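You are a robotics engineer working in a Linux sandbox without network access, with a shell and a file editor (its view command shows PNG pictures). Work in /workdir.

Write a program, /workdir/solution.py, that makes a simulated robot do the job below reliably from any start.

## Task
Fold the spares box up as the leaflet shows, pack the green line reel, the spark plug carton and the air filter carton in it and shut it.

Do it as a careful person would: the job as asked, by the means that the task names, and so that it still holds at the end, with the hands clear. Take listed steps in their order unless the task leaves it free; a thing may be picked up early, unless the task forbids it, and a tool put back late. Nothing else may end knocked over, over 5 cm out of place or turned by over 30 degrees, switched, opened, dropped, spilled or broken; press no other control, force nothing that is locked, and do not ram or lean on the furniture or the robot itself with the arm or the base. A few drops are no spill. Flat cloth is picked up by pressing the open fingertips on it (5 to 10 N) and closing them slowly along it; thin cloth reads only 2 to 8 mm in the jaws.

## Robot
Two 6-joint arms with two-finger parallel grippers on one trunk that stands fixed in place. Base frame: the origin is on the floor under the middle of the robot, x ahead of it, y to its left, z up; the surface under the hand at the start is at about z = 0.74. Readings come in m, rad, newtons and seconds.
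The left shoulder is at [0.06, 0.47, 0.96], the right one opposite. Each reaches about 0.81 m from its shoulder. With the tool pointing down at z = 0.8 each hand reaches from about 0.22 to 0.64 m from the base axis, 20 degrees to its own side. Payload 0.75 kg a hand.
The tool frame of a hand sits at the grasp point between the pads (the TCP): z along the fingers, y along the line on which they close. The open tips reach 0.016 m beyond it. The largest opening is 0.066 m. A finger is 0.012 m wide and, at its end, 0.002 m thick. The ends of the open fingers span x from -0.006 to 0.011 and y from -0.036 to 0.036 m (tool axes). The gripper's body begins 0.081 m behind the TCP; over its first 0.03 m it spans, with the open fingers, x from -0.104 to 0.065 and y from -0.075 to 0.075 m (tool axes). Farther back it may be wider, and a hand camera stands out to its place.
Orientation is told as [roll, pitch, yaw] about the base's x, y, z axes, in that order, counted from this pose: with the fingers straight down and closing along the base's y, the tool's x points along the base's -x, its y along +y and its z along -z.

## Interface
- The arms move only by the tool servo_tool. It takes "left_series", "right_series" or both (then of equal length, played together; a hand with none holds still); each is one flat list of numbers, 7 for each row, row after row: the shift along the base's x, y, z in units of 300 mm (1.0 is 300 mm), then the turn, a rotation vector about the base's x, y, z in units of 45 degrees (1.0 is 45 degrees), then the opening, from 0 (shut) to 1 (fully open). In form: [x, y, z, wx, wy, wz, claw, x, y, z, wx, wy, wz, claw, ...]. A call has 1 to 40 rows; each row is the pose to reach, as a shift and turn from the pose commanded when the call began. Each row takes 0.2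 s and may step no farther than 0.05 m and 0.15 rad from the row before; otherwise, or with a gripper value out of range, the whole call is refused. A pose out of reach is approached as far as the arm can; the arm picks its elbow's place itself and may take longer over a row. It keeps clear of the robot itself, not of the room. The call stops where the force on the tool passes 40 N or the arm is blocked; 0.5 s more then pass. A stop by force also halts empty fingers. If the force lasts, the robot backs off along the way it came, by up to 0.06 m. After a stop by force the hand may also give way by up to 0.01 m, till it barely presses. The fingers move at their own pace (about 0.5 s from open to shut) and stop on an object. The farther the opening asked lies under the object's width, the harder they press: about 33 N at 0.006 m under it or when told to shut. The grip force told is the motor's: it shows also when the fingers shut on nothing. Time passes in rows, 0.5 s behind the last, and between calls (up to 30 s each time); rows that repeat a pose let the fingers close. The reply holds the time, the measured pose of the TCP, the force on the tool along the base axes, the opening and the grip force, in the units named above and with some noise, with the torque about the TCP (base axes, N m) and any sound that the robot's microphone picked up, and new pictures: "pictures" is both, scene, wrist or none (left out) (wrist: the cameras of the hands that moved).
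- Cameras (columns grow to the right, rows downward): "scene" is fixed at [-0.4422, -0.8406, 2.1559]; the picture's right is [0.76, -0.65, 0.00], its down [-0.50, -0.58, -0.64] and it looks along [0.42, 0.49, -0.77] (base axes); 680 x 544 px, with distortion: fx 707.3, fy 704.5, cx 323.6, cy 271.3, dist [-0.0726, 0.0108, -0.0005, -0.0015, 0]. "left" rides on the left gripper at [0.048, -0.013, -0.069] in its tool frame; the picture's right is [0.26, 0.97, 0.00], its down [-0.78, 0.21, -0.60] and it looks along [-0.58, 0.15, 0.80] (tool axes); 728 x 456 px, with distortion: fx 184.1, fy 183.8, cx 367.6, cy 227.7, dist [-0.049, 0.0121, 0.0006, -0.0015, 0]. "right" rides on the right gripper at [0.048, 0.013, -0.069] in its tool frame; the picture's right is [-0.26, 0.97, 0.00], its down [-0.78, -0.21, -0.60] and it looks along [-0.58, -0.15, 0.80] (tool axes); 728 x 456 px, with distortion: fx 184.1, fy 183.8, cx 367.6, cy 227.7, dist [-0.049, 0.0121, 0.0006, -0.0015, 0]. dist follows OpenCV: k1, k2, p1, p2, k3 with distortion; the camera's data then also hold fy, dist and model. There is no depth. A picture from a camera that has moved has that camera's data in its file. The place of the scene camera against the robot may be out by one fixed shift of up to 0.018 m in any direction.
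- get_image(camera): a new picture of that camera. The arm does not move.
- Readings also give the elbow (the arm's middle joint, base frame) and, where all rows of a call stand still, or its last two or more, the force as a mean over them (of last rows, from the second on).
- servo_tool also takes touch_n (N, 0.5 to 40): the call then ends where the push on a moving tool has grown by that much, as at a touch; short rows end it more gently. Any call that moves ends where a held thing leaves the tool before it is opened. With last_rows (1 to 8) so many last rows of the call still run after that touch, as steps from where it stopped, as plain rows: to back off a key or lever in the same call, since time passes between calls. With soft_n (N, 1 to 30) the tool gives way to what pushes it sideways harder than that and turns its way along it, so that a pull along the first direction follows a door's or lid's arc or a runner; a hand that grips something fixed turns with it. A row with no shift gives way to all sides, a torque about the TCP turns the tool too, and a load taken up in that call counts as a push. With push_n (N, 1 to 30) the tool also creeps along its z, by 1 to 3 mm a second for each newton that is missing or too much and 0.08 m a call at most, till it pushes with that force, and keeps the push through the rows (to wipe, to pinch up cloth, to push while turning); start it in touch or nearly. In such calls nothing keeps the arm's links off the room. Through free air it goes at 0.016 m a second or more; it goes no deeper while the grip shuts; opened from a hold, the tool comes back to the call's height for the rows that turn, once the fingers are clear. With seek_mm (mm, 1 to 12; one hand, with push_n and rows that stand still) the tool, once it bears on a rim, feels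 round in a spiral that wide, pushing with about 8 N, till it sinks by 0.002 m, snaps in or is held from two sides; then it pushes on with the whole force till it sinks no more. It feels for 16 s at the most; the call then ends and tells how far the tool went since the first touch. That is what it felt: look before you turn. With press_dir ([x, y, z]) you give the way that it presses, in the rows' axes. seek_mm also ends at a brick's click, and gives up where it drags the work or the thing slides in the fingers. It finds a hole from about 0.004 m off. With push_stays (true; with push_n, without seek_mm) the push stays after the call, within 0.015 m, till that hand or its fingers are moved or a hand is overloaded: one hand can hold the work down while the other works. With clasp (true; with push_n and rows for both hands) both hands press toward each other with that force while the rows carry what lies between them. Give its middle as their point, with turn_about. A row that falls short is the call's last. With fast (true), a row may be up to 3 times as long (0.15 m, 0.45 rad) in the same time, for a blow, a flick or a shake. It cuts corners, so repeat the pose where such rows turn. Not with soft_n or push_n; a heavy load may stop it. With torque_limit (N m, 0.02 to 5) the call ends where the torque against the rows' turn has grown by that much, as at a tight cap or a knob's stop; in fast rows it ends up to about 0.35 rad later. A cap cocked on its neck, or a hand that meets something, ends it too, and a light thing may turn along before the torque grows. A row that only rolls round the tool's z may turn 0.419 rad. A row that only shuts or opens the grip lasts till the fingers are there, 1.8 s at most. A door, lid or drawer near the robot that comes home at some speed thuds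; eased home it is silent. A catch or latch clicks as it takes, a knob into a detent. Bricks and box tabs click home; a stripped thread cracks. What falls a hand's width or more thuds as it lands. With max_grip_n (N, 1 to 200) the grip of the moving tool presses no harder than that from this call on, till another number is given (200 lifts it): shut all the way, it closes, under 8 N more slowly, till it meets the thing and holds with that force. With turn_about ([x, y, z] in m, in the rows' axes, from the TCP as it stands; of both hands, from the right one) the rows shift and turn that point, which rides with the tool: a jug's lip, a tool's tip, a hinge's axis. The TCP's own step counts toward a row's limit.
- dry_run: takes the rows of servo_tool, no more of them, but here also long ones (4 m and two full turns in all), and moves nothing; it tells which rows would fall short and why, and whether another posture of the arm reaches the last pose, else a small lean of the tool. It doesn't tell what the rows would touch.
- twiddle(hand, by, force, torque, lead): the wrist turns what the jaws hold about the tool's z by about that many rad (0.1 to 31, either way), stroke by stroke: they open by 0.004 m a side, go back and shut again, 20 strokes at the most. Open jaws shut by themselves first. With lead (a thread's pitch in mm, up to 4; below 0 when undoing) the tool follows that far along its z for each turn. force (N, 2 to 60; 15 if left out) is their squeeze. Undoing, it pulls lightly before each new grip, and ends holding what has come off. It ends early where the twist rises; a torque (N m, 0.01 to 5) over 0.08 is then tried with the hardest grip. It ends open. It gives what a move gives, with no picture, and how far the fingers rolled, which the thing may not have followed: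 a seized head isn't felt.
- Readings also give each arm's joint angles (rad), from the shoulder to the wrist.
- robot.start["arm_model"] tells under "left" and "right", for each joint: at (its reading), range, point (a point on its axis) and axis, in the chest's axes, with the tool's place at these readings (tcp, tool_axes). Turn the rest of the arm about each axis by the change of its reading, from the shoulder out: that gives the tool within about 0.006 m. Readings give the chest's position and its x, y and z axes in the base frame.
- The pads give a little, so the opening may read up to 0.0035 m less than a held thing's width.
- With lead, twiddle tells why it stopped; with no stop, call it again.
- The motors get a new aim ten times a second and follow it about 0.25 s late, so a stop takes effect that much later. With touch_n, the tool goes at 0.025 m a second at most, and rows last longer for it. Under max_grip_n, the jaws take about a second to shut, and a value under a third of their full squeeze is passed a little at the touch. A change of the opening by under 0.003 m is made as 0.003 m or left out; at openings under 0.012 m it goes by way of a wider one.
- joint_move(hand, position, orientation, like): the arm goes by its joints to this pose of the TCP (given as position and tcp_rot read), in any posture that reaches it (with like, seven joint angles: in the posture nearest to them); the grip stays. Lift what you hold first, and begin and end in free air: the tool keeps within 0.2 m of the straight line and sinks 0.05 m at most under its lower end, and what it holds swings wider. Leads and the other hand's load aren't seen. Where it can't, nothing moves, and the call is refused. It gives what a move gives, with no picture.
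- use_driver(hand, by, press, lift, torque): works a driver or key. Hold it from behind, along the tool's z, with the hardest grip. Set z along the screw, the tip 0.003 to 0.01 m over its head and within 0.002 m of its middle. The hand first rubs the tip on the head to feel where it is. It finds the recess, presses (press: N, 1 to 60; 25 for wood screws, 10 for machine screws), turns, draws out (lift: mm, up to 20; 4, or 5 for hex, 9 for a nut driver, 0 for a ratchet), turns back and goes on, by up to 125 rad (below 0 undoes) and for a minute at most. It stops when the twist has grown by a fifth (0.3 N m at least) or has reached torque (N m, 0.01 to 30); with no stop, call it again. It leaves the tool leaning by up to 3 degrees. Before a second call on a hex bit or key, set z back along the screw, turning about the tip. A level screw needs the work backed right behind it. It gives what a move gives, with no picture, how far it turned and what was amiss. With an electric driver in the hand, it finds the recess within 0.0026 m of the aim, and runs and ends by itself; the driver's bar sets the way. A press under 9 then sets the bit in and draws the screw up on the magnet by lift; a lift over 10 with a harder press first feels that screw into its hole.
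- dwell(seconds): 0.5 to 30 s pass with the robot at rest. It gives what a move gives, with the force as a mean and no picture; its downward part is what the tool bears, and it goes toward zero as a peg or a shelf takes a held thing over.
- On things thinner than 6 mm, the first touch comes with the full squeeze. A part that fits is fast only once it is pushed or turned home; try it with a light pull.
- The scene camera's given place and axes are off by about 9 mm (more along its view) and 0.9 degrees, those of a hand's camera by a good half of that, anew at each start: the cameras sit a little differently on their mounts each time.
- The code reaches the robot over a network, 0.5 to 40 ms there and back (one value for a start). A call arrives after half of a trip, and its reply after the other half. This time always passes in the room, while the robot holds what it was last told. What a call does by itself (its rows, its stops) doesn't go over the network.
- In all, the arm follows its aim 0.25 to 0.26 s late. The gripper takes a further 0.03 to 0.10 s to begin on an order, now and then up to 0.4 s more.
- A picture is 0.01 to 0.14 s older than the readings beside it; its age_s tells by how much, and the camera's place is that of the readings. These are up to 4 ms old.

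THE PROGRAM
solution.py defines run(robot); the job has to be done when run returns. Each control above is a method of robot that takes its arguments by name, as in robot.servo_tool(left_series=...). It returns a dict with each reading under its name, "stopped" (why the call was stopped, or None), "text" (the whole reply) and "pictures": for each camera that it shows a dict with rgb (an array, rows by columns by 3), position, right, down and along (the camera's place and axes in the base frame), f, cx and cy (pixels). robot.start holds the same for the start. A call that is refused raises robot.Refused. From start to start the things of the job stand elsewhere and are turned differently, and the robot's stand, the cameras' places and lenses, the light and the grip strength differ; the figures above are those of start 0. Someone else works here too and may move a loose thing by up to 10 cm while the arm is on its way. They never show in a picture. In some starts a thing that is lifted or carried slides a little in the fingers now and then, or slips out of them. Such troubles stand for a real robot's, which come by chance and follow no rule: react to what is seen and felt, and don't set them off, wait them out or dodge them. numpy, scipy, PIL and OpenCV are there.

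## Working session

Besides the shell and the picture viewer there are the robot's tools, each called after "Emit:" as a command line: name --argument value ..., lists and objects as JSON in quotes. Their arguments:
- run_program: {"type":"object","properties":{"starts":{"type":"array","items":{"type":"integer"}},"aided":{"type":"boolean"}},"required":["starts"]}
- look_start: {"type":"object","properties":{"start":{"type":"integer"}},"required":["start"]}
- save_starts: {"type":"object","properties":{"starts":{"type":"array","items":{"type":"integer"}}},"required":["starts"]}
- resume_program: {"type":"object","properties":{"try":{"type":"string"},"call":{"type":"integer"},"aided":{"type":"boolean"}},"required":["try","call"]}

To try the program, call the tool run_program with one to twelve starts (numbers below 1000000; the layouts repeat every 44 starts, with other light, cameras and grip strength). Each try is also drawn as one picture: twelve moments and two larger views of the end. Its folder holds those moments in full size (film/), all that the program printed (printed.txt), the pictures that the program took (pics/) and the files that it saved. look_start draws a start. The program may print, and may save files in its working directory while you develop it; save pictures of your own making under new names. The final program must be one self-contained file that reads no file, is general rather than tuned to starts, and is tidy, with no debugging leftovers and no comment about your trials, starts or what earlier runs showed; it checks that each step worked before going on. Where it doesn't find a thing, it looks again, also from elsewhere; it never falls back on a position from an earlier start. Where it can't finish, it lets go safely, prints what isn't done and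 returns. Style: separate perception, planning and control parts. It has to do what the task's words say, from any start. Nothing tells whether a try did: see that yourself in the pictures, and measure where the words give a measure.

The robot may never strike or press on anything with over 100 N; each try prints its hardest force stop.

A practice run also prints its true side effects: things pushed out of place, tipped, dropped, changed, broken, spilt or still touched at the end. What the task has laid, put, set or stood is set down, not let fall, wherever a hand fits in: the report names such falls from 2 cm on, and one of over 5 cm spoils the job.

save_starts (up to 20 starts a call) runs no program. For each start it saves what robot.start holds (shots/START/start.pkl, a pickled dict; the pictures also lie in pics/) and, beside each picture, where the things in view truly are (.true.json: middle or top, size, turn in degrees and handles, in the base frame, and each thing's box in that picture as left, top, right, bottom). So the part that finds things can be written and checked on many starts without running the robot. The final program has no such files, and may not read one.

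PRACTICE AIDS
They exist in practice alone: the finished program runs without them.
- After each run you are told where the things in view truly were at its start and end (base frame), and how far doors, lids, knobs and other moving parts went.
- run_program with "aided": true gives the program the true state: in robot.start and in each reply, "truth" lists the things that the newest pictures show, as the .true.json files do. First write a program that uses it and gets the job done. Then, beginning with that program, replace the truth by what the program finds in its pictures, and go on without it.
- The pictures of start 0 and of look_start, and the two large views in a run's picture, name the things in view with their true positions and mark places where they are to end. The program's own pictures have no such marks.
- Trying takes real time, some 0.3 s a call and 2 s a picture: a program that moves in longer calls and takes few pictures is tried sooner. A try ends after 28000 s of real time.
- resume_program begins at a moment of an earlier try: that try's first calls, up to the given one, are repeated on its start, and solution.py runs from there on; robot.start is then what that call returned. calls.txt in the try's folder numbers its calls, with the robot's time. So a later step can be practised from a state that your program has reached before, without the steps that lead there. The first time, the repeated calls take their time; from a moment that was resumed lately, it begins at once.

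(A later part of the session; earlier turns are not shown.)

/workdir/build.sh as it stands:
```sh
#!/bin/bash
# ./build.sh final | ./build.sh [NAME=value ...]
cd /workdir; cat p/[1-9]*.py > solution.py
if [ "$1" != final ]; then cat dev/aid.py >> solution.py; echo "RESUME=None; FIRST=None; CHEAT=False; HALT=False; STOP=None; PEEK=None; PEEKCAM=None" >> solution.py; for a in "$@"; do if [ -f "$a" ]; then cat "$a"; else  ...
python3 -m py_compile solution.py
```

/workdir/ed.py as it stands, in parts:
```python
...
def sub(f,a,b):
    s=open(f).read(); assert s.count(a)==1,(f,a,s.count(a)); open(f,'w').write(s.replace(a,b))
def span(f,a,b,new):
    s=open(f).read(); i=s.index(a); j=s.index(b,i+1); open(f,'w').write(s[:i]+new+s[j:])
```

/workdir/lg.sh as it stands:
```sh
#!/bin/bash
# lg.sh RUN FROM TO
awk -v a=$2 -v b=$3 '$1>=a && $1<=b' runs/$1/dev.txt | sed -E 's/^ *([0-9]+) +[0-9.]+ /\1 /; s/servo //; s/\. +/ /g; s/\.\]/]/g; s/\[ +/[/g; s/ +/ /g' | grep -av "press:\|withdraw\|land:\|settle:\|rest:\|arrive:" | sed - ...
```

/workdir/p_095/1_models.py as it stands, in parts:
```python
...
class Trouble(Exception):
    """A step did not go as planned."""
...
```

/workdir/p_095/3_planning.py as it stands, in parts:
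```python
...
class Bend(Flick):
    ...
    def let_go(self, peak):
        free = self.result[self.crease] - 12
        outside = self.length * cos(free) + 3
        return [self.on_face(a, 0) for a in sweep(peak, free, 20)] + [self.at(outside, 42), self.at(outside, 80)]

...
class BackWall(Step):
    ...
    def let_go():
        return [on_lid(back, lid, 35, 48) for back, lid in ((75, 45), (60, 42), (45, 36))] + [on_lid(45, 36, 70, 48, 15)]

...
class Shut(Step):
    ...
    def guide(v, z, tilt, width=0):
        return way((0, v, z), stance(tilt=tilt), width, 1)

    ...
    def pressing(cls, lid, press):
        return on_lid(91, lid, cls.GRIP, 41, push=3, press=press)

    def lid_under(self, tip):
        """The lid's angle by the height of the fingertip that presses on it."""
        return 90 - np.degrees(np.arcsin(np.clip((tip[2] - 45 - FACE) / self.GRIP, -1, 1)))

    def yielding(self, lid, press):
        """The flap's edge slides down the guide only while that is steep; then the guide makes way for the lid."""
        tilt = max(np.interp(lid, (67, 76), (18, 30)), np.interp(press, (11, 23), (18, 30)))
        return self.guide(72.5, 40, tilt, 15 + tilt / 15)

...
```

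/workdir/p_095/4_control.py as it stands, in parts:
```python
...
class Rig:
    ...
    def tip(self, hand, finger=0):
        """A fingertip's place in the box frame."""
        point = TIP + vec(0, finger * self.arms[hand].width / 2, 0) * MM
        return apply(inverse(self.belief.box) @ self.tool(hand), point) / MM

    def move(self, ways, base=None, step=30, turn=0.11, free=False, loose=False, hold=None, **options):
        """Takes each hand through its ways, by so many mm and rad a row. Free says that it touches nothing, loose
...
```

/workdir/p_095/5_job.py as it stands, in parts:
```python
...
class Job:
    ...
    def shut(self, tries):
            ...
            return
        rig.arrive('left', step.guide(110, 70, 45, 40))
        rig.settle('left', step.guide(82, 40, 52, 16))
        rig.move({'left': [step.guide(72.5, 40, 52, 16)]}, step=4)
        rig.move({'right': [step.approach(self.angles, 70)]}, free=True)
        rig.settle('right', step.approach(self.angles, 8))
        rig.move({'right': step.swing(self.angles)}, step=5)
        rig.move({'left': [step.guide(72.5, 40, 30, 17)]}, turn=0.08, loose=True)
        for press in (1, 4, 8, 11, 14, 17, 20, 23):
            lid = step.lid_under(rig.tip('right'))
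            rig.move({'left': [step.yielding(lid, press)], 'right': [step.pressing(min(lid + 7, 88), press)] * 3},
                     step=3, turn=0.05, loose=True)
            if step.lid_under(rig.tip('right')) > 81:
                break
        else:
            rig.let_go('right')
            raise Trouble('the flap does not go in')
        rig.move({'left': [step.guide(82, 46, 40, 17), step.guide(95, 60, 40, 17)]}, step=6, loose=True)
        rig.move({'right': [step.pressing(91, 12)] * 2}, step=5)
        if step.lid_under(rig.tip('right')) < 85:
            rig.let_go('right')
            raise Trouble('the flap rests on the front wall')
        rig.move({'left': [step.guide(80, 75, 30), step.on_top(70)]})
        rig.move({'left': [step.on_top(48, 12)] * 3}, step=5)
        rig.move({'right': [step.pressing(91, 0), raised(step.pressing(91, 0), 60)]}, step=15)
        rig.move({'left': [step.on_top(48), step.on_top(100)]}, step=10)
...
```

```bash
cd /workdir && cat dev/aid.py; cat dev/split.py; ls dev
```

```text
# ---- development layer (never part of the final program)
import pickle, time, traceback, os, re
np.set_printoptions(precision=1, suppress=True, linewidth=200)
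ALIAS={}
class D:
    t=0; n=0; ang={}; things={}; task=''; looks=[]; snaps={}; log=None; fresh=set(); rig=None; pics=0
def dlog(*a):
    print('%4d %6.1f'%(D.n,D.t),*a,file=D.log,flush=True)
def say(*a):
    dlog(*a); print(D.n,*a)
def tname(n):
    n=n[11:]; w='far ' if n.startswith('left') else 'near ' if n.startswith('right') else ''
    if w: n=n.split(' ',1)[1]
    return w+{'front wall':'front','wall top':'top','inner wall':'inner','back wall':'back','lid flap':'flap','lid wing':'wing'}.get(n,n)
def short(n): return ''.join(w[0] for w in n.split()).upper() if ' ' in n else n
class Proxy:
    def __init__(s,r): s.r=r; s.Refused=r.Refused; s.start=r.start
    def __getattr__(s,m):
        def f(**a):
            try: r=getattr(s.r,m)(**a)
            except s.Refused as e: D.n+=1; dlog(m,'REFUSED',str(e)[:300]); raise
            D.n+=1; D.t=r.get('t',D.t); D.fresh=set(); was=dict(D.ang)
            for x in r.get('truth') or []:
                old=D.things.get(x['name']); D.things[x['name']]=x
                if old and 'centre' in x and 'centre' in old and 'now' not in x and 'inside' not in x['name']:
                    d=np.linalg.norm(np.subtract(x['centre'],old['centre']))
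                    held=D.rig and any(np.linalg.norm(a.pose[:3,3]-old['centre'])<.04 for a in D.rig.arms.values()) or 'put_down' in [f.name for f in traceback.extract_stack()]
                    if d>(.0015 if 'leaflet' in x['name'] else .012) and not held and not(x['name']=='spares box' and(d<.025 or 'drag' in [f.name for f in traceback.extract_stack()])): say('MOVED',x['name'][-12:],round(d*1000))
                if 'now' in x: D.ang[tname(x['name'])]=x['now']; D.fresh.add(tname(x['name']))
            src='>'.join('%s:%d'%(f.name,f.lineno) for f in traceback.extract_stack()[:-1] if f.name not in('f','call','<lambda>','run','<module>','wrapped','move','carry_out','fold') and 'solution' in f.filename)
            if m=='get_image': D.raw=r['pictures'].get(a['camera']); D.pics+=1
            else:
                hs=[h for h in HANDS if h+'_series' in a or a.get('hand')==h]
                dlog(m[:5],src[-36:],*['%s n%d w%.1f F%s'%(h[0],len(a.get(h+'_series',[]))//7,r[h+'_width']*1000,np.round(r[h+'_contact_force']))+(' tip%s'%np.round(apply(inverse(D.rig.belief.box)@D.rig.arms[h].kinematics.forward(np.array(r[h+'_joint angles'])[Kinematics.USED]+D.rig.belief.joint_error(h)),TIP)*1000) if D.rig else '') for h in hs],'H%s'%np.round(r[D.rig.holder+'_contact_force']) if D.rig.holder and D.rig.holder not in hs else '',r.get('heard') or '',' '.join('%s=%.0f'%(short(k),v) for k,v in D.ang.items() if abs(v-was.get(k,0))>.7))
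                if r['stopped']: say('STOP',src[-30:],r['stopped'][11:85]); dlog(r['stopped'])
                if r.get('heard'): say('heard',r['heard'])
                for l in r['text'].split('\n'):
                    if 'out of reach' in l: say('REACH',src[-40:],l[:200])
                if PEEK and re.search(PEEK,src):
                    before=dict(D.ang); fresh=set()
                    for c in PEEKCAM or hs[-1:] or ['right']:
                        p=s.get_image(camera=c)['pictures'][c]['rgb'][...,::-1]; cv2.imwrite('peek%03d_%s.jpg'%(D.n,c),p if c=='scene' else p[::-1,::-1]); fresh|=D.fresh
                    dlog('   peek',true_box(),' '.join('%s=%.0f'%(short(k),D.ang[k]) for k in CREASES if k in fresh and abs(D.ang[k]-before.get(k,0))>.7))
            return r
        return f
def true_box():
    x=D.things.get('spares box'); return None if x is None else (*x['centre'][:2],(x['yaw']+360)%360-180,x['tilt'])
_picture=Rig.picture
def picture(s,hand):
    v=_picture(s,hand); p=dict(D.raw); p['rgb']=cv2.imencode('.png',np.ascontiguousarray(p['rgb']))[1]
    v.rec=dict(n=D.n,hand=hand,q=v.q,pic=p,ang=dict(D.ang),fresh=set(D.fresh),box=true_box(),things={k:x for k,x in D.things.items() if k in SIZES},task=D.task,
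               belief=(s.belief.mean.copy(),s.belief.cov.copy()),arms={h:(a.q,a.width) for h,a in s.arms.items()})
    D.looks.append(('pic',v.rec)); return v
Rig.picture=picture
_track=track_box
def track_box(belief,views,table,outcomes=(),*more,**kw):
    rec=dict(ns=[v.rec['n'] for v in views],prior=(belief.mean.copy(),belief.cov.copy()),outcomes=list(outcomes),task=D.task,more=(more,kw)); D.looks.append(('look',rec))
    fresh=set().union(*[v.rec['fresh'] for v in views])
    if outcomes and not set(outcomes[0])<=fresh:
        n=D.n; D.rig.robot.get_image(camera='scene'); fresh|=D.fresh
    rec['ang']=dict(D.ang); rec['fresh']=fresh; rec['box']=true_box()
    try: b=_track(belief,views,table,outcomes,*more,**kw)
    except Trouble:
        say('LOST',true_box(),belief.place,' '.join('%s %.0f/%.0f'%(short(k),belief.angles[k],D.ang[k]) for k in fresh if abs(belief.angles[k]-D.ang[k])>4))
        if not CHEAT: raise
        b=belief.copy(); b.expect_angles({k:D.ang[k] for k in fresh},1); T=true_box(); b.expect_place((*T[:2],np.radians(T[2])))
        for v in views: b.fit(v)
    rec['post']=(b.mean.copy(),b.cov.copy()); T=true_box()
    if T:
        e=np.r_[(b.place[:2]-T[:2])*1000,(np.degrees(b.place[2])-T[2]+180)%360-180]
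        bad={k for k in fresh if abs(b.angles[k]-D.ang[k])>(6 if not outcomes or k not in outcomes[0] else 4)}
        dlog('look',''.join(v.camera.hand[0] for v in views),T,'err',e,' '.join('%s %.0f/%.0f'%(short(k),b.angles[k],D.ang[k]) for k in CREASES if k in fresh and(abs(b.angles[k]-D.ang[k])>2.5 or outcomes and k in outcomes[0])))
        bad2={k for k in bad if abs(b.angles[k]-D.ang[k])>15 and outcomes and k in outcomes[0]}
        if bad2 or np.abs(e[:2]).max()>20 or abs(e[2])>5: say('off',np.round(e),' '.join('%s %.0f/%.0f'%(short(k),b.angles[k],D.ang[k]) for k in bad2))
        if CHEAT and bad: b.expect_angles({k:D.ang[k] for k in bad},1)
    return b
_drag=Job.drag
def drag(s,place):
    _drag(s,place); say('drag to %.3f %.3f %.0f'%(*place[:2],np.degrees(place[2])),'err',np.round((s.rig.belief.place-place)*(1000,1000,57.3)))
Job.drag=drag
_reflect=Mirror.reflect
def reflect(s,reply):
    r=_reflect(s,reply); r['truth']=[]
    if 'scene' in reply.get('pictures',{}): r['pictures']['scene']=reply['pictures']['scene']
    for x in reply.get('truth') or []:
        x=dict(x); x['name']=re.sub('left|right',lambda m:OTHER[m[0]],x['name'])
        if 'centre' in x: x['centre']=list(x['centre']*s.POINT)
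        if 'yaw' in x: x['yaw']=(360-x['yaw'])%360-180 if x['name']=='spares box' else -x['yaw']
        r['truth'].append(x)
    return r
Mirror.reflect=reflect
Mirror.get_image=lambda s,camera: s.reflect(s.robot.get_image(camera=OTHER.get(camera,camera)))
def keep_start(robot):
    D.start={k:v for k,v in robot.start.items() if k!='pictures'}; D.start['pictures']={h:{k:v for k,v in p.items() if k!='rgb'} for h,p in robot.start['pictures'].items()}
def take_mirror_image(s):
    say('MIRROR'); D.mirror=True; D.ang={}; D.things={}; D.looks=[]; robot=Proxy(Mirror(s.rig.robot.r)); keep_start(robot); D.rig=s.rig=Rig(robot); s.rig.dwell(0.5)
Job.take_mirror_image=take_mirror_image
def snapshot(job):
    r=job.rig
    return pickle.dumps(dict(n=D.n,t=D.t,start=D.start,mirror=D.mirror,ang=D.ang,things=D.things,arms={h:{k:v for k,v in a.__dict__.items() if k!='kinematics'} for h,a in r.arms.items()},
        cams={h:(c.mount,c.table_tint) for h,c in r.cameras.items()},belief=(r.belief.mean,r.belief.cov),table=r.table and r.table.__dict__,clicks=r.clicks,holder=r.holder,
        job={k:v for k,v in job.__dict__.items() if k not in('rig','room','folds')}))
def restore(job,S):
    for a in S['arms'].values(): a['sag']=np.clip(a['sag'],Arm.SAG-Arm.SAG_RANGE,Arm.SAG+Arm.SAG_RANGE)
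    r=job.rig; D.n,D.t,D.ang,D.things=S['n'],S['t'],S['ang'],S['things']; r.clicks=S['clicks']; r.holder=S.get('holder'); job.line=0; job.__dict__.update(S['job'])
    for h in HANDS: r.arms[h].__dict__.update(S['arms'][h]); r.cameras[h].mount,r.cameras[h].table_tint=S['cams'][h]
    r.belief.mean,r.belief.cov=S['belief']; r.table=TableMap.__new__(TableMap); r.table.__dict__.update(S['table']); job.room=Room(r.table,{h:a.kinematics for h,a in r.arms.items()})
def run(robot):
    D.log=open('dev.txt','w'); robot=Proxy(robot); S=None; D.looks=[]; D.snaps={}; D.n=0; D.ang={}; D.things={}; D.mirror=False; D.pics=0
    if RESUME:
        import glob
        def match(f):
            return min(abs(pickle.loads(v)['t']-robot.start['t']) for v in pickle.load(open(f,'rb')).values())
        folder=RESUME if '_start' in RESUME else min((f for r in RESUME.split() for f in glob.glob('/workdir/runs/%s_start*/snaps.pkl'%r)),key=match).split('/')[-2]; print(folder)
        snaps={k:pickle.loads(v) for k,v in pickle.load(open('/workdir/runs/%s/snaps.pkl'%folder,'rb')).items()}; t=robot.start.get('t')
        first=max((k for k in snaps if snaps[k]['t']<t+.4 and k[0]!='end'),key=lambda k:snaps[k]['t']); S=snaps[first]; print('resumed',first,S['t'],t)
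        if S.get('mirror'): m=Mirror.__new__(Mirror); m.robot,m.Refused=robot.r,robot.Refused; m.start=m.reflect(robot.start); robot=Proxy(m); D.mirror=True
        now=robot.start; robot.start=S['start']
    keep_start(robot); job=Job(robot); D.rig=job.rig
    if S:
        restore(job,S)
        if t>S['t']+.5:
            first=first[0],1; D.n=FIRST or D.n
            for a in job.rig.arms.values(): a.read(now); a.command,a.aim,a.astray,a.opening=a.pose,a.q,True,min(a.width,66)
            job.withdraw()
    def wrap(name,action):
        def wrapped(tries):
            D.task=name; D.snaps[name,tries]=snapshot(job); dlog('==',name,tries); n,t=D.n,D.t; before=dict(D.ang)
            if STOP and STOP in name: raise SystemExit
            try: action(tries+(first[1] if S and name==first[0] else 0))
            except Trouble as e:
                say('TROUBLE',name[-14:],tries,str(e)[:60],'>'.join('%s:%d'%(f.name,f.lineno) for f in traceback.extract_tb(e.__traceback__)[2:])[-60:])
                if HALT: raise SystemExit
                raise
            finally:
                T=true_box()
                say('%s@%d %ds'%(name.replace('folding the ','').replace('packing the ','')[:14],n,D.t-t),'%.3f %.3f %.0f'%T[:3] if T else '',' '.join('%s=%.0f'%(short(k),v) for k,v in D.ang.items() if abs(v-before.get(k,0))>2.5))
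        return name,wrapped
    tasks=[wrap(*t) for t in job.tasks()]
    if S: tasks=tasks[[n for n,_ in tasks].index(ALIAS.get(first[0],first[0])):]
    try: job.carry_out(tasks)
    except SystemExit: pass
    finally:
        D.snaps['end',0]=snapshot(job); pickle.dump(D.snaps,open('snaps.pkl','wb')); pickle.dump(D.looks,open('looks.pkl','wb'))
        say('END t=%d pics=%d'%(D.t,D.pics))
_move=Rig.move
def move(s,ways,*a,**k):
    if k.get('loose') and len(ways.get('left',()))>5 and 'right' not in ways:
        W=ways['left']; cuts=[0]+[c for c in SPLIT(len(W))]+[len(W)]
        for i,j in zip(cuts,cuts[1:]):
            _move(s,{'left':W[i:j]},*a,**k); dlog('   split',j-len(W),' '.join('%s=%.0f'%(short(n),D.ang[n]) for n in('front','top','inner','far front ear','near front ear','far side','near side')))
    else: _move(s,ways,*a,**k)
Rig.move=move
SPLIT=lambda n:[n-11,n-9]+list(range(n-8,n))
aid.py
force_ok.py
gremlin.py
mock.py
smoke.py
split.py
x1.py
```

```bash
cd /workdir && for r in runs/094_* runs/095_*; do n=$(basename $r); echo "== $n"; grep -a -n "shut:21\(3[0-9]\|4[0-2]\)" $r/dev.txt | head -1 | cut -c1-50; done; ./lg.sh 095_start95 560 640 | grep -a "shut:" | cut -c1-150 | head -16; ./lg.sh 095_start100 560 680 | grep -a "shut:" | cut -c1-150 | head -16
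```

```text
== 094_start44
529: 537  950.5 servo shut:2130 l n11 w15.7 F[-4. 
== 094_start45
580: 598 1019.9 servo shut:2130 l n11 w15.4 F[-3. 
== 094_start46
523: 530  958.9 servo shut:2130 l n10 w15.6 F[-3. 
== 094_start47
536: 542  961.4 servo shut:2130 l n13 w17.7 F[-3. 
== 094_start54
565: 570 1003.8 servo shut:2130 l n13 w15.6 F[-2. 
== 094_start60
540: 549  962.0 servo shut:2130 l n11 w17.6 F[-2. 
== 094_start67
610: 618 1026.6 servo shut:2130 l n9 w16.0 F[-4.  
== 094_start79
603: 610 1047.8 servo shut:2130 l n9 w15.6 F[-3.  
== 095_start100
543: 549  919.0 servo shut:2130>settle:1637 r n3 w
== 095_start103
610: 611 1004.4 servo shut:2130>settle:1637 r n3 w
== 095_start49
577: 581  968.1 servo shut:2130>settle:1637 r n3 w
== 095_start62
560: 564  959.5 servo shut:2130>settle:1637 r n3 w
== 095_start77
581: 588 1017.0 servo shut:2130>settle:1637 r n3 w
== 095_start95
543: 547  919.3 servo shut:2130>settle:1637 r n3 w
560 shut:2148 l n10 w0.0 F[-3 5 15] tip[-6 58 41] 
561 shut:2149 r n6 w0.0 F[-1 0 -3] tip[0 -33 101] back=89 lid=94 flap=86
562 shut:2150 l n8 w0.0 F[1 1 -3] tip[-3 52 97] back=88 lid=95 flap=85
565 dwell shut:2152>dwell:1576 
560 shut:2142 l n11 w16.3 F[2 -3 -4] tip[-1 89 64] back=88 lid=95 flap=86
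561 shut:2143 r n3 w0.0 F[-3 -6 10] tip[-0 -31 47] back=91 lid=92 flap=89
562 shut:2147 l n9 w0.0 F[-3 4 1] tip[-4 55 69] 
563 shut:2148 l n10 w0.0 F[-3 3 12] tip[-7 58 41] back=90 lid=93 flap=87
564 shut:2149 r n6 w0.0 F[-0 -0 -2] tip[0 -31 103] back=88 lid=95 flap=85
565 shut:2150 l n8 w0.0 F[-0 0 -2] tip[-7 52 97] back=87 lid=95 flap=84
568 dwell shut:2152>dwell:1576 
```

```bash
cd /workdir && for n in 95 100 103 62 77; do echo "== $n"; ./lg.sh 095_start$n 500 700 | grep -a "shut:213[125] \|look.*back" | cut -c1-160 | tail -12; done
```

```text
== 95
539 look lr (0.34, 0.016, 6.0, 0) err [-2.7 1 0.4] top 93/86 inner 90/93 back 43/46 lid 35/29 FFE 85/90 NFE 85/90
550 shut:2131 r n23 w0.0 F[-3 -5 3] tip[2 -38 66] back=91 lid=58
551 shut:2132 l n30 w17.8 F[3 -0 -4] tip[3 68 40] lid=55 flap=84
552 shut:2135 l n12 w17.6 F[-4 6 0] tip[1 69 40] r n12 w0.0 F[-3 -6 5] tip[4 -34 67] lid=56 flap=105
553 shut:2135 l n4 w17.6 F[-3 6 -0] tip[1 69 39] r n4 w0.0 F[2 -2 9] tip[4 -34 67] flap=106
554 shut:2135 l n5 w17.8 F[-3 5 0] tip[0 68 40] r n5 w0.0 F[4 1 10] tip[4 -34 65] back=89 lid=62
555 shut:2135 l n5 w17.4 F[-2 5 -0] tip[0 68 40] r n5 w0.0 F[3 -3 14] tip[3 -35 60] back=87 lid=71 flap=105
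556 shut:2135 l n5 w17.6 F[3 -2 -5] tip[-1 70 36] r n5 w0.0 F[3 -0 10] tip[2 -36 51] NBE=89 back=86 lid=86 flap=96 FBE=89
567 look lr (0.339, 0.017, 7.0, 0) err [-2.8 3.2 0.1] top 94/86 inner 90/94 back 89/88 lid 93/95 flap 67/85 FFE 85/90 NFE 85/90
== 100
541 look lr (0.351, 0.006, 9.0, 0) err [-3.5 -2 0.1] top 99/90 inner 92/89 back 47/47 lid 31/30 NFE 85/90 NBE 97/94
552 shut:2131 r n25 w0.0 F[-2 -7 2] tip[2 -37 67] back=91 lid=60
553 shut:2132 l n33 w15.8 F[4 -1 -5] tip[3 71 39] lid=57 flap=87
554 shut:2135 l n11 w16.1 F[-3 7 -0] tip[-0 71 39] r n11 w0.0 F[-1 -4 5] tip[2 -34 68] lid=58 flap=103
555 shut:2135 l n4 w16.1 F[-4 6 0] tip[-1 71 37] r n4 w0.0 F[2 -2 7] tip[2 -33 67] lid=61 flap=104
556 shut:2135 l n5 w16.1 F[-3 6 -0] tip[-1 71 38] r n5 w0.0 F[1 -3 9] tip[1 -35 62] back=88 lid=69
557 shut:2135 l n5 w15.4 F[-2 8 -0] tip[-1 72 36] r n5 w0.0 F[-3 -8 17] tip[1 -34 60] back=89 lid=71 flap=102
558 shut:2135 l n5 w16.1 F[3 -3 -5] tip[-1 71 34] r n5 w0.0 F[1 -3 14] tip[1 -35 54] NBE=89 back=86 lid=85 FBE=90 flap=98
559 shut:2135 l n8 w16.1 F[4 -4 -7] tip[-1 71 35] r n8 w0.0 F[0 -4 18] tip[0 -33 49] lid=91 flap=100
570 look lr (0.351, 0.008, 10.0, 0) err [-4.8 -1.6 -0.5] top 99/90 back 89/87 lid 90/95 flap 63/84 FBE 93/90 NFE 85/90 NBE 97/90
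== 103
521 look lr (0.389, 0.012, 2.0, 0) err [3.2 -0.6 -0.7] top 91/88 back 48/46 lid 31/32 NFE 85/90
603 look lr (0.388, 0.013, 2.0, 0) err [3.3 -0.8 -0.7] top 91/88 back 45/46 lid 35/32 NFE 85/90
613 shut:2131 r n23 w0.0 F[-4 -7 4] tip[0 -36 66] back=91 lid=61
614 shut:2132 l n23 w17.7 F[1 4 -3] tip[5 73 38] lid=56 flap=84
615 shut:2135 l n9 w17.6 F[-3 6 -1] tip[4 73 38] r n9 w0.0 F[-3 -7 7] tip[1 -32 69] lid=55 flap=105
616 shut:2135 l n4 w17.6 F[-2 6 1] tip[3 73 38] r n4 w0.0 F[2 -2 8] tip[2 -32 69] lid=56 flap=106
617 shut:2135 l n5 w17.6 F[-3 5 0] tip[2 71 39] r n5 w0.0 F[3 1 10] tip[1 -33 65] back=86 lid=66
618 shut:2135 l n5 w15.9 F[-3 8 0] tip[2 72 38] r n5 w0.0 F[-2 -5 13] tip[1 -34 59] NBE=91 back=85 lid=78 FBE=91 flap=100
619 shut:2135 l n6 w16.4 F[5 -2 -6] tip[1 72 33] r n6 w0.0 F[-2 -5 16] tip[1 -29 56] NBE=90 back=90 lid=77 FBE=90 flap=104
620 shut:2135 l n5 w16.5 F[5 -2 -6] tip[-1 71 34] r n5 w0.0 F[3 0 16] tip[0 -31 50] back=87 lid=90 flap=102
631 look lr (0.389, 0.015, 2.0, 0) err [3.3 0.2 -0.4] top 92/88 back 88/87 lid 91/95 flap 60/84 FBE 93/90 NFE 85/90 NBE 93/90
== 62
556 look lr (0.357, 0.008, 8.0, 0) err [-3.1 -3.6 -0.4] top 97/89 back 45/46 lid 31/30 NFE 83/90 NBE 97/94
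567 shut:2131 r n24 w0.0 F[-2 -6 4] tip[1 -37 66] back=91 lid=61
568 shut:2132 l n31 w17.6 F[2 1 -3] tip[3 71 38] lid=58 flap=90
569 shut:2135 l n11 w17.6 F[-4 7 0] tip[1 72 37] r n11 w0.0 F[-2 -7 6] tip[2 -33 65] lid=61 flap=106
570 shut:2135 l n5 w17.6 F[-2 6 -0] tip[1 71 39] r n5 w0.0 F[2 -3 8] tip[2 -31 64] lid=63 flap=108
571 shut:2135 l n5 w17.4 F[-3 6 -0] tip[0 71 38] r n5 w0.0 F[3 -2 13] tip[2 -32 63] back=89 lid=68 flap=107
572 shut:2135 l n5 w17.2 F[-3 7 -2] tip[-0 72 36] r n5 w0.0 F[1 -4 16] tip[2 -34 58] NBE=91 back=85 lid=76 flap=101
573 shut:2135 l n6 w17.4 F[4 -1 -5] tip[-1 72 33] r n6 w0.0 F[2 -1 11] tip[2 -34 51] NBE=89 back=87 FBE=89 lid=88 flap=98
584 look lr (0.356, 0.01, 8.0, 0) err [-1.9 -2.8 -0.2] top 98/89 back 88/88 lid 89/95 flap 60/84 FBE 93/90 NFE 82/90 NBE 98/90
== 77
581 look lr (np.float64(0.367), np.float64(0.03), 3.0, 0) err [-2.6 0.3 0.2] back 44/46 lid 33/29 FFE 86/90 NFE 85/90
591 shut:2131 r n24 w0.0 F[-5 -8 5] tip[1 -36 66] back=91 lid=63
592 shut:2132 l n25 w15.5 F[0 3 -5] tip[2 70 41] lid=60 flap=88
593 shut:2135 l n10 w15.5 F[-3 5 -0] tip[1 69 40] r n10 w0.0 F[-2 -6 7] tip[1 -33 67] lid=61 flap=103
594 shut:2135 l n4 w15.5 F[-3 6 -0] tip[1 69 41] r n4 w0.0 F[1 -2 8] tip[1 -33 66] back=90 lid=64
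595 shut:2135 l n5 w15.5 F[-2 5 -1] tip[0 69 40] r n5 w0.0 F[2 -3 8] tip[0 -35 59] back=87 lid=75 flap=100
596 shut:2135 l n6 w15.2 F[4 -2 -5] tip[-0 69 37] r n6 w0.0 F[-4 -10 15] tip[-0 -33 54] back=89 lid=80
597 shut:2135 l n6 w17.0 F[3 1 -7] tip[-0 71 37] r n6 w0.0 F[-2 -8 18] tip[1 -30 53] back=91 lid=82 flap=104
608 look lr (np.float64(0.368), np.float64(0.034), 4.0, 0) err [-2.5 -0.7 -0.8] top 93/90 back 88/88 lid 90/95 flap 60/84 FFE 86/90 NFE 85/90
```

```bash
cd /workdir && python3 - <<'E'
from ed import *
span(J,"        for press in (1, 4, 8, 11, 14, 17, 20, 23):","        rig.move({'left': [step.guide(82, 46, 40, 17)","""        for press in (1, 6, 11, 15, 19, 22, 24, 26):
            lid = step.lid_under(rig.tip('right'))
            if lid > 81:
                break
            rig.move({'left': [step.yielding(lid, press)], 'right': [step.pressing(min(lid + 7, 88), press)] * 3},
                     step=3, turn=0.05, loose=True)
        if step.lid_under(rig.tip('right')) < 75:
            rig.let_go('right')
            raise Trouble('the flap does not go in')
""")
sub(P,"np.interp(press, (11, 23), (18, 30))","np.interp(press, (19, 26), (18, 30))")
E
grep -n "" p/5_job.py | sed -n 400,436p; ./build.sh "RESUME='095_start49'" HALT=True; grep -a "== shutting" runs/094_start60/dev.txt runs/095_*/dev.txt
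```

```text
400:        raise Trouble(f'the {outside[0]} is not in the box')
401:
402:    def shut(self, tries):
403:        rig, step = self.rig, Shut()
404:        rig.look(*HANDS, outcomes=step.outcomes())
405:        if step.done(self.angles):
406:            return
407:        rig.arrive('left', step.guide(110, 70, 45, 40))
408:        rig.settle('left', step.guide(82, 40, 52, 16))
409:        rig.move({'left': [step.guide(72.5, 40, 52, 16)]}, step=4)
410:        rig.move({'right': [step.approach(self.angles, 70)]}, free=True)
411:        rig.settle('right', step.approach(self.angles, 8))
412:        rig.move({'right': step.swing(self.angles)}, step=5)
413:        rig.move({'left': [step.guide(72.5, 40, 30, 17)]}, turn=0.08, loose=True)
414:        for press in (1, 6, 11, 15, 19, 22, 24, 26):
415:            lid = step.lid_under(rig.tip('right'))
416:            if lid > 81:
417:                break
418:            rig.move({'left': [step.yielding(lid, press)], 'right': [step.pressing(min(lid + 7, 88), press)] * 3},
419:                     step=3, turn=0.05, loose=True)
420:        if step.lid_under(rig.tip('right')) < 75:
421:            rig.let_go('right')
422:            raise Trouble('the flap does not go in')
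423:        rig.move({'left': [step.guide(82, 46, 40, 17), step.guide(95, 60, 40, 17)]}, step=6, loose=True)
424:        rig.move({'right': [step.pressing(91, 12)] * 2}, step=5)
425:        if step.lid_under(rig.tip('right')) < 85:
426:            rig.let_go('right')
427:            raise Trouble('the flap rests on the front wall')
428:        rig.move({'left': [step.guide(80, 75, 30), step.on_top(70)]})
429:        rig.move({'left': [step.on_top(48, 12)] * 3}, step=5)
430:        rig.move({'right': [step.pressing(91, 0), raised(step.pressing(91, 0), 60)]}, step=15)
431:        rig.move({'left': [step.on_top(48), step.on_top(100)]}, step=10)
432:        rig.rest(*HANDS)
433:        rig.dwell(5)
434:        self.check(step)
435:
436:
runs/094_start60/dev.txt: 534  926.4 == shutting the box 0
runs/094_start60/dev.txt: 562  980.5 == shutting the box 1
runs/095_start100/dev.txt: 539  900.9 == shutting the box 0
runs/095_start103/dev.txt: 601  987.7 == shutting the box 0
runs/095_start49/dev.txt: 573  951.1 == shutting the box 0
runs/095_start49/dev.txt: 600 1003.8 == shutting the box 1
runs/095_start49/dev.txt: 628 1056.5 == shutting the box 2
runs/095_start62/dev.txt: 554  941.3 == shutting the box 0
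runs/095_start77/dev.txt: 579 1000.1 == shutting the box 0
runs/095_start95/dev.txt: 537  901.2 == shutting the box 0
```

Emit:
resume_program --try "095_start49" --call 573 --aided true

```text
start 49: the program ran to its end; ended at 1017 s after 30 calls; force stops 0; side effects: none; picture: runs/096_start49/film.png
truly, at the start (base frame, m): spares box middle [0.389, -0.159, 0.741], turned 167.0 degrees; green line reel middle [0.266, 0.209, 0.749], turned -76.0 degrees; spares box inside top [0.388, -0.16, 0.743], turned 167.0 degrees; spark plug carton middle [0.403, 0.194, 0.749], turned -94.0 degrees; air filter carton middle [0.469, 0.131, 0.748], turned -106.0 degrees; spares box right side middle [0.287, -0.136, 0.741], turned to 0.0 degrees (shut 90.0, open 0.0); spares box right back ear middle [0.267, -0.227, 0.741], turned to 0.0 degrees (shut 90.0, open 0.0); spares box back wall middle [0.368, -0.251, 0.741], turned to -0.0 degrees (shut 90.0, open 0.0); spares box right front ear middle [0.308, -0.042, 0.741], turned to -0.0 degrees (shut 90.0, open 0.0); spares box front wall middle [0.409, -0.067, 0.741], turned to -0.0 degrees (shut 90.0, open 0.0); spares box wall top middle [0.415, -0.042, 0.741], turned to -0.0 degrees (shut 90.0, open 0.0); spares box inner wall middle [0.421, -0.017, 0.741], turned to 0.0 degrees (shut 90.0, open 0.0); spares box right lid wing middle [0.256, -0.32, 0.741], turned to 0.0 degrees (shut 90.0, open 0.0); spares box left side middle [0.49, -0.182, 0.741], turned to 0.0 degrees (shut 90.0, open 0.0); spares box lid middle [0.349, -0.338, 0.741], turned to -0.0 degrees (shut 90.0, open 0.0); spares box left back ear middle [0.47, -0.273, 0.741], turned to 0.0 degrees (shut 90.0, open 0.0)
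truly, at the end (base frame, m): spares box middle [0.357, 0.025, 0.741], turned -172.0 degrees; spares box inside top [0.357, 0.023, 0.743], turned -172.0 degrees; spares box wall top middle [0.348, 0.093, 0.787], turned to 88.7 degrees (shut 90.0, open 0.0); spares box front wall middle [0.347, 0.096, 0.764], turned to 89.4 degrees (shut 90.0, open 0.0); spares box inner wall middle [0.348, 0.089, 0.764], turned to 90.4 degrees (shut 90.0, open 0.0); spares box lid flap middle [0.349, 0.085, 0.762], turned to 84.3 degrees (shut 90.0, open 0.0); spares box right front ear middle [0.296, 0.086, 0.763], turned to 89.6 degrees (shut 90.0, open 0.0); spares box back wall middle [0.367, -0.047, 0.764], turned to 87.5 degrees (shut 90.0, open 0.0); spares box lid middle [0.358, 0.018, 0.783], turned to 95.3 degrees (shut 90.0, open 0.0); spares box left side middle [0.437, 0.036, 0.764], turned to 91.6 degrees (shut 90.0, open 0.0); spares box right side middle [0.277, 0.014, 0.764], turned to 91.3 degrees (shut 90.0, open 0.0); spares box right lid wing middle [0.283, 0.01, 0.766], turned to 94.8 degrees (shut 90.0, open 0.0); spares box leaflet middle [0.646, -0.173, 0.873], turned -97.0 degrees; orange t-shirt middle [0.534, -0.572, 0.777], its own corners (two of the hem, then the upper outer ends) [[0.462, -0.571, 0.741], [0.533, -0.558, 0.742], [0.586, -0.661, 0.741], [0.485, -0.498, 0.742]], the middle of its top edge [0.623, -0.583, 0.745], 18% lying open
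truly, parts that move: spares box right side turns from 90 (shut) to 0 (open) degrees: 0 at the start, 0 to 147.5 on the way, 91.3 at the end; spares box right back ear turns from 90 (shut) to 0 (open) degrees: 0 at the start, -31.3 to 161 on the way, 91.1 at the end; spares box back wall turns from 90 (shut) to 0 (open) degrees: -0 at the start, -0.6 to 90.7 on the way, 87.5 at the end; spares box right front ear turns from 90 (shut) to 0 (open) degrees: -0 at the start, -31.3 to 149.1 on the way, 89.6 at the end; spares box front wall turns from 90 (shut) to 0 (open) degrees: -0 at the start, -0 to 90.7 on the way, 89.4 at the end; spares box wall top turns from 90 (shut) to 0 (open) degrees: -0 at the start, -14 to 90.6 on the way, 88.7 at the end; spares box inner wall turns from 90 (shut) to 0 (open) degrees: 0 at the start, 0 to 121.1 on the way, 90.4 at the end; spares box right lid wing turns from 90 (shut) to 0 (open) degrees: 0 at the start, 0 to 163.7 on the way, 94.8 at the end
095_start49
resumed ('shutting the box', 0) 951.1 951.2
603 shutting the b@573 65s 0.357 0.025 8 NBE=91 back=88 lid=95 flap=84
603 END t=1017 pics=5
```

```bash
cd /workdir && ./lg.sh 096_start49 573 603 | cut -c1-160; ./build.sh "RESUME='094_start60'" HALT=True
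```

```text
573 == shutting the box 0
575 look lr (0.357, 0.019, 8.0, 0) err [-5.1 2.5 -0 ] top 97/89 back 45/46 lid 30/28 FFE 84/90 NFE 83/90 NBE 98/94
577 look l (0.357, 0.019, 8.0, 0) err [-5.1 0.9 0 ] top 97/89 FFE 84/90 NFE 83/90
581 shut:2128 l n3 w16.2 F[-2 2 2] tip[1 69 45] 
582 shut:2129 r n20 w0.0 F[1 1 1] tip[0 -182 52] 
585 shut:2131 r n25 w0.0 F[-4 -6 3] tip[1 -38 65] back=91 lid=60
586 shut:2132 l n30 w15.6 F[3 0 -5] tip[4 70 41] lid=57 flap=85
587 shut:2137 l n12 w15.8 F[-3 5 0] tip[3 72 40] r n12 w0.0 F[-3 -6 7] tip[2 -33 67] lid=59 flap=104
588 shut:2137 l n5 w15.8 F[-3 5 -0] tip[2 71 39] r n5 w0.0 F[2 -2 9] tip[1 -35 63] back=88 lid=68 flap=103
589 shut:2137 l n6 w15.7 F[-2 6 -1] tip[2 71 38] r n6 w0.0 F[-1 -5 18] tip[2 -33 63] back=90 lid=66 flap=105
590 shut:2137 l n5 w15.6 F[-1 5 -4] tip[2 71 38] r n5 w0.0 F[1 -3 21] tip[1 -33 61] flap=106
591 shut:2137 l n5 w15.6 F[-1 4 -4] tip[2 72 37] r n5 w0.0 F[1 -3 26] tip[2 -32 63] 
592 shut:2137 l n4 w15.8 F[4 -3 -4] tip[1 71 37] r n4 w0.0 F[4 0 16] tip[-0 -37 51] NBE=89 back=87 lid=89 FBE=89 flap=96
593 shut:2142 l n23 w16.2 F[2 -3 -2] tip[-0 89 66] back=87 lid=95 flap=84
594 shut:2143 r n4 w0.0 F[-4 -9 18] tip[-1 -30 47] NBE=91 back=91 lid=92 FBE=91 flap=88
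595 shut:2147 l n8 w0.0 F[-2 3 1] tip[-4 53 69] 
596 shut:2148 l n10 w0.0 F[-3 3 13] tip[-7 58 41] 
597 shut:2149 r n6 w0.0 F[0 0 -3] tip[-2 -34 98] back=89 NW=95 lid=94 flap=86
598 shut:2150 l n8 w0.0 F[-2 1 -2] tip[-4 52 99] NBE=91 back=88 lid=95 flap=84
601 dwell shut:2152>dwell:1576 
603 look lr (0.357, 0.025, 8.0, 0) err [-4.4 2.8 0.1] top 98/89 back 88/88 lid 90/95 flap 61/84 FFE 84/90 FW 99/96 NFE 82/90 NBE 98/91
603 shutting the b@573 65s 0.357 0.025 8 NBE=91 back=88 lid=95 flap=84
603 END t=1017 pics=5
```

Emit:
resume_program --try "094_start60" --call 534 --aided true

```text
start 60: the program ran to its end; ended at 988 s after 27 calls; force stops 0; side effects: none; picture: runs/097_start60/film.png
truly, at the start (base frame, m): spares box middle [0.37, -0.251, 0.741], turned -166.0 degrees; green line reel middle [0.308, 0.042, 0.749], turned -87.0 degrees; spares box inside top [0.371, -0.252, 0.743], turned -166.0 degrees; spark plug carton middle [0.393, 0.03, 0.749], turned -75.0 degrees; air filter carton middle [0.46, 0.038, 0.748], turned -106.0 degrees; spares box back wall middle [0.393, -0.342, 0.741], turned to -0.0 degrees (shut 90.0, open 0.0); spares box left side middle [0.472, -0.226, 0.741], turned to 0.0 degrees (shut 90.0, open 0.0); spares box left back ear middle [0.494, -0.317, 0.741], turned to 0.0 degrees (shut 90.0, open 0.0); spares box front wall middle [0.348, -0.159, 0.741], turned to -0.0 degrees (shut 90.0, open 0.0); spares box right side middle [0.269, -0.276, 0.741], turned to 0.0 degrees (shut 90.0, open 0.0); spares box right back ear middle [0.292, -0.367, 0.741], turned to 0.0 degrees (shut 90.0, open 0.0); spares box left front ear middle [0.448, -0.132, 0.741], turned to -0.0 degrees (shut 90.0, open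 0.0); spares box lid middle [0.414, -0.429, 0.741], turned to -0.0 degrees (shut 90.0, open 0.0); spares box wall top middle [0.342, -0.134, 0.741], turned to -0.0 degrees (shut 90.0, open 0.0); spares box left lid wing middle [0.506, -0.409, 0.741], turned to 0.0 degrees (shut 90.0, open 0.0); spares box leaflet middle [0.664, -0.262, 0.873], turned -81.0 degrees
truly, at the end (base frame, m): spares box inside top [0.347, 0.006, 0.743], turned -172.0 degrees; spares box wall top middle [0.337, 0.075, 0.787], turned to 87.3 degrees (shut 90.0, open 0.0); spares box front wall middle [0.336, 0.078, 0.764], turned to 89.4 degrees (shut 90.0, open 0.0); spares box inner wall middle [0.338, 0.071, 0.765], turned to 91.8 degrees (shut 90.0, open 0.0); spares box lid flap middle [0.338, 0.067, 0.762], turned to 84.2 degrees (shut 90.0, open 0.0); spares box right front ear middle [0.285, 0.067, 0.763], turned to 89.6 degrees (shut 90.0, open 0.0); spares box lid middle [0.348, 0.0, 0.783], turned to 95.4 degrees (shut 90.0, open 0.0); spares box back wall middle [0.358, -0.065, 0.764], turned to 87.4 degrees (shut 90.0, open 0.0); spares box left side middle [0.427, 0.019, 0.764], turned to 91.2 degrees (shut 90.0, open 0.0); spares box right side middle [0.267, -0.005, 0.764], turned to 91.1 degrees (shut 90.0, open 0.0); spares box right lid wing middle [0.272, -0.009, 0.766], turned to 92.2 degrees (shut 90.0, open 0.0); spares box leaflet middle [0.664, -0.262, 0.873], turned -81.0 degrees
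truly, parts that move: spares box back wall turns from 90 (shut) to 0 (open) degrees: -0 at the start, -0.7 to 90.7 on the way, 87.4 at the end; spares box left side turns from 90 (shut) to 0 (open) degrees: 0 at the start, 0 to 141.7 on the way, 91.2 at the end; spares box left back ear turns from 90 (shut) to 0 (open) degrees: 0 at the start, -15.6 to 158.4 on the way, 89.6 at the end; spares box front wall turns from 90 (shut) to 0 (open) degrees: -0 at the start, -0 to 90.6 on the way, 89.4 at the end; spares box right side turns from 90 (shut) to 0 (open) degrees: 0 at the start, 0 to 146.5 on the way, 91.1 at the end; spares box right back ear turns from 90 (shut) to 0 (open) degrees: 0 at the start, -27.9 to 160.6 on the way, 90.1 at the end; spares box left front ear turns from 90 (shut) to 0 (open) degrees: -0 at the start, -15.6 to 148.2 on the way, 89.6 at the end; spares box lid turns from 90 (shut) to 0 (open) degrees: -0 at the start, -0.1 to 95.4 on the way, 95.4 at the end
094_start60
resumed ('shutting the box', 0) 926.4 926.5
561 shutting the b@534 61s 0.347 0.007 8 back=87 NBE=90 lid=95 flap=84
561 END t=987 pics=5
```

```bash
cd /workdir && ./lg.sh 097_start60 534 561 | cut -c1-160
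```

```text
534 == shutting the box 0
536 look lr (0.349, 0.004, 8.0, 0) err [1.7 0.6 0.2] top 94/87 back 45/47 lid 33/31 flap 61/64 FFE 85/90 NFE 85/90 NBE 97/94
538 look l (0.349, 0.004, 8.0, 0) err [1.9 -1.5 0.2] top 93/87 flap 61/64 FFE 85/90 NFE 85/90
542 shut:2128 l n3 w16.5 F[-3 3 3] tip[-0 67 46] 
543 shut:2129 r n20 w0.0 F[1 0 1] tip[-0 -182 56] 
545 shut:2131 r n24 w0.0 F[-2 -5 2] tip[1 -35 66] back=91 lid=62
546 shut:2132 l n32 w15.6 F[3 -0 -3] tip[3 70 39] lid=59 flap=90
547 shut:2137 l n11 w15.8 F[-4 6 -0] tip[3 71 39] r n11 w0.0 F[-2 -6 6] tip[1 -31 66] lid=61 flap=104
548 shut:2137 l n5 w15.8 F[-3 6 -1] tip[1 70 38] r n5 w0.0 F[3 -1 8] tip[2 -31 64] back=89 lid=67
549 shut:2137 l n6 w15.4 F[-3 4 -1] tip[1 70 38] r n6 w0.0 F[1 -2 12] tip[0 -34 57] back=86 NBE=90 FBE=90 lid=79 flap=98
550 shut:2137 l n8 w15.8 F[2 -3 -6] tip[-0 70 36] r n8 w0.0 F[2 -1 14] tip[-1 -32 50] back=87 NBE=89 lid=89 FW=96
551 shut:2142 l n20 w16.3 F[4 -3 -4] tip[-1 88 65] back=88 lid=95 flap=84
552 shut:2143 r n2 w0.0 F[-2 -8 15] tip[-3 -29 46] back=91 NBE=90 lid=92 flap=88
553 shut:2147 l n8 w0.0 F[-2 5 1] tip[-2 52 68] 
554 shut:2148 l n10 w0.0 F[-4 6 16] tip[-9 58 41] 
555 shut:2149 r n6 w0.0 F[0 1 -3] tip[-2 -31 101] back=89 lid=94 NW=92 flap=86
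556 shut:2150 l n8 w0.0 F[0 1 -3] tip[-6 53 96] back=87 lid=95 flap=84
559 dwell shut:2152>dwell:1576 
561 look lr (0.347, 0.007, 8.0, 0) err [1.8 0.1 0.4] top 95/87 back 88/87 lid 91/95 flap 60/84 FFE 85/90 NFE 85/90 NBE 98/90
561 shutting the b@534 61s 0.347 0.007 8 back=87 NBE=90 lid=95 flap=84
561 END t=987 pics=5
```

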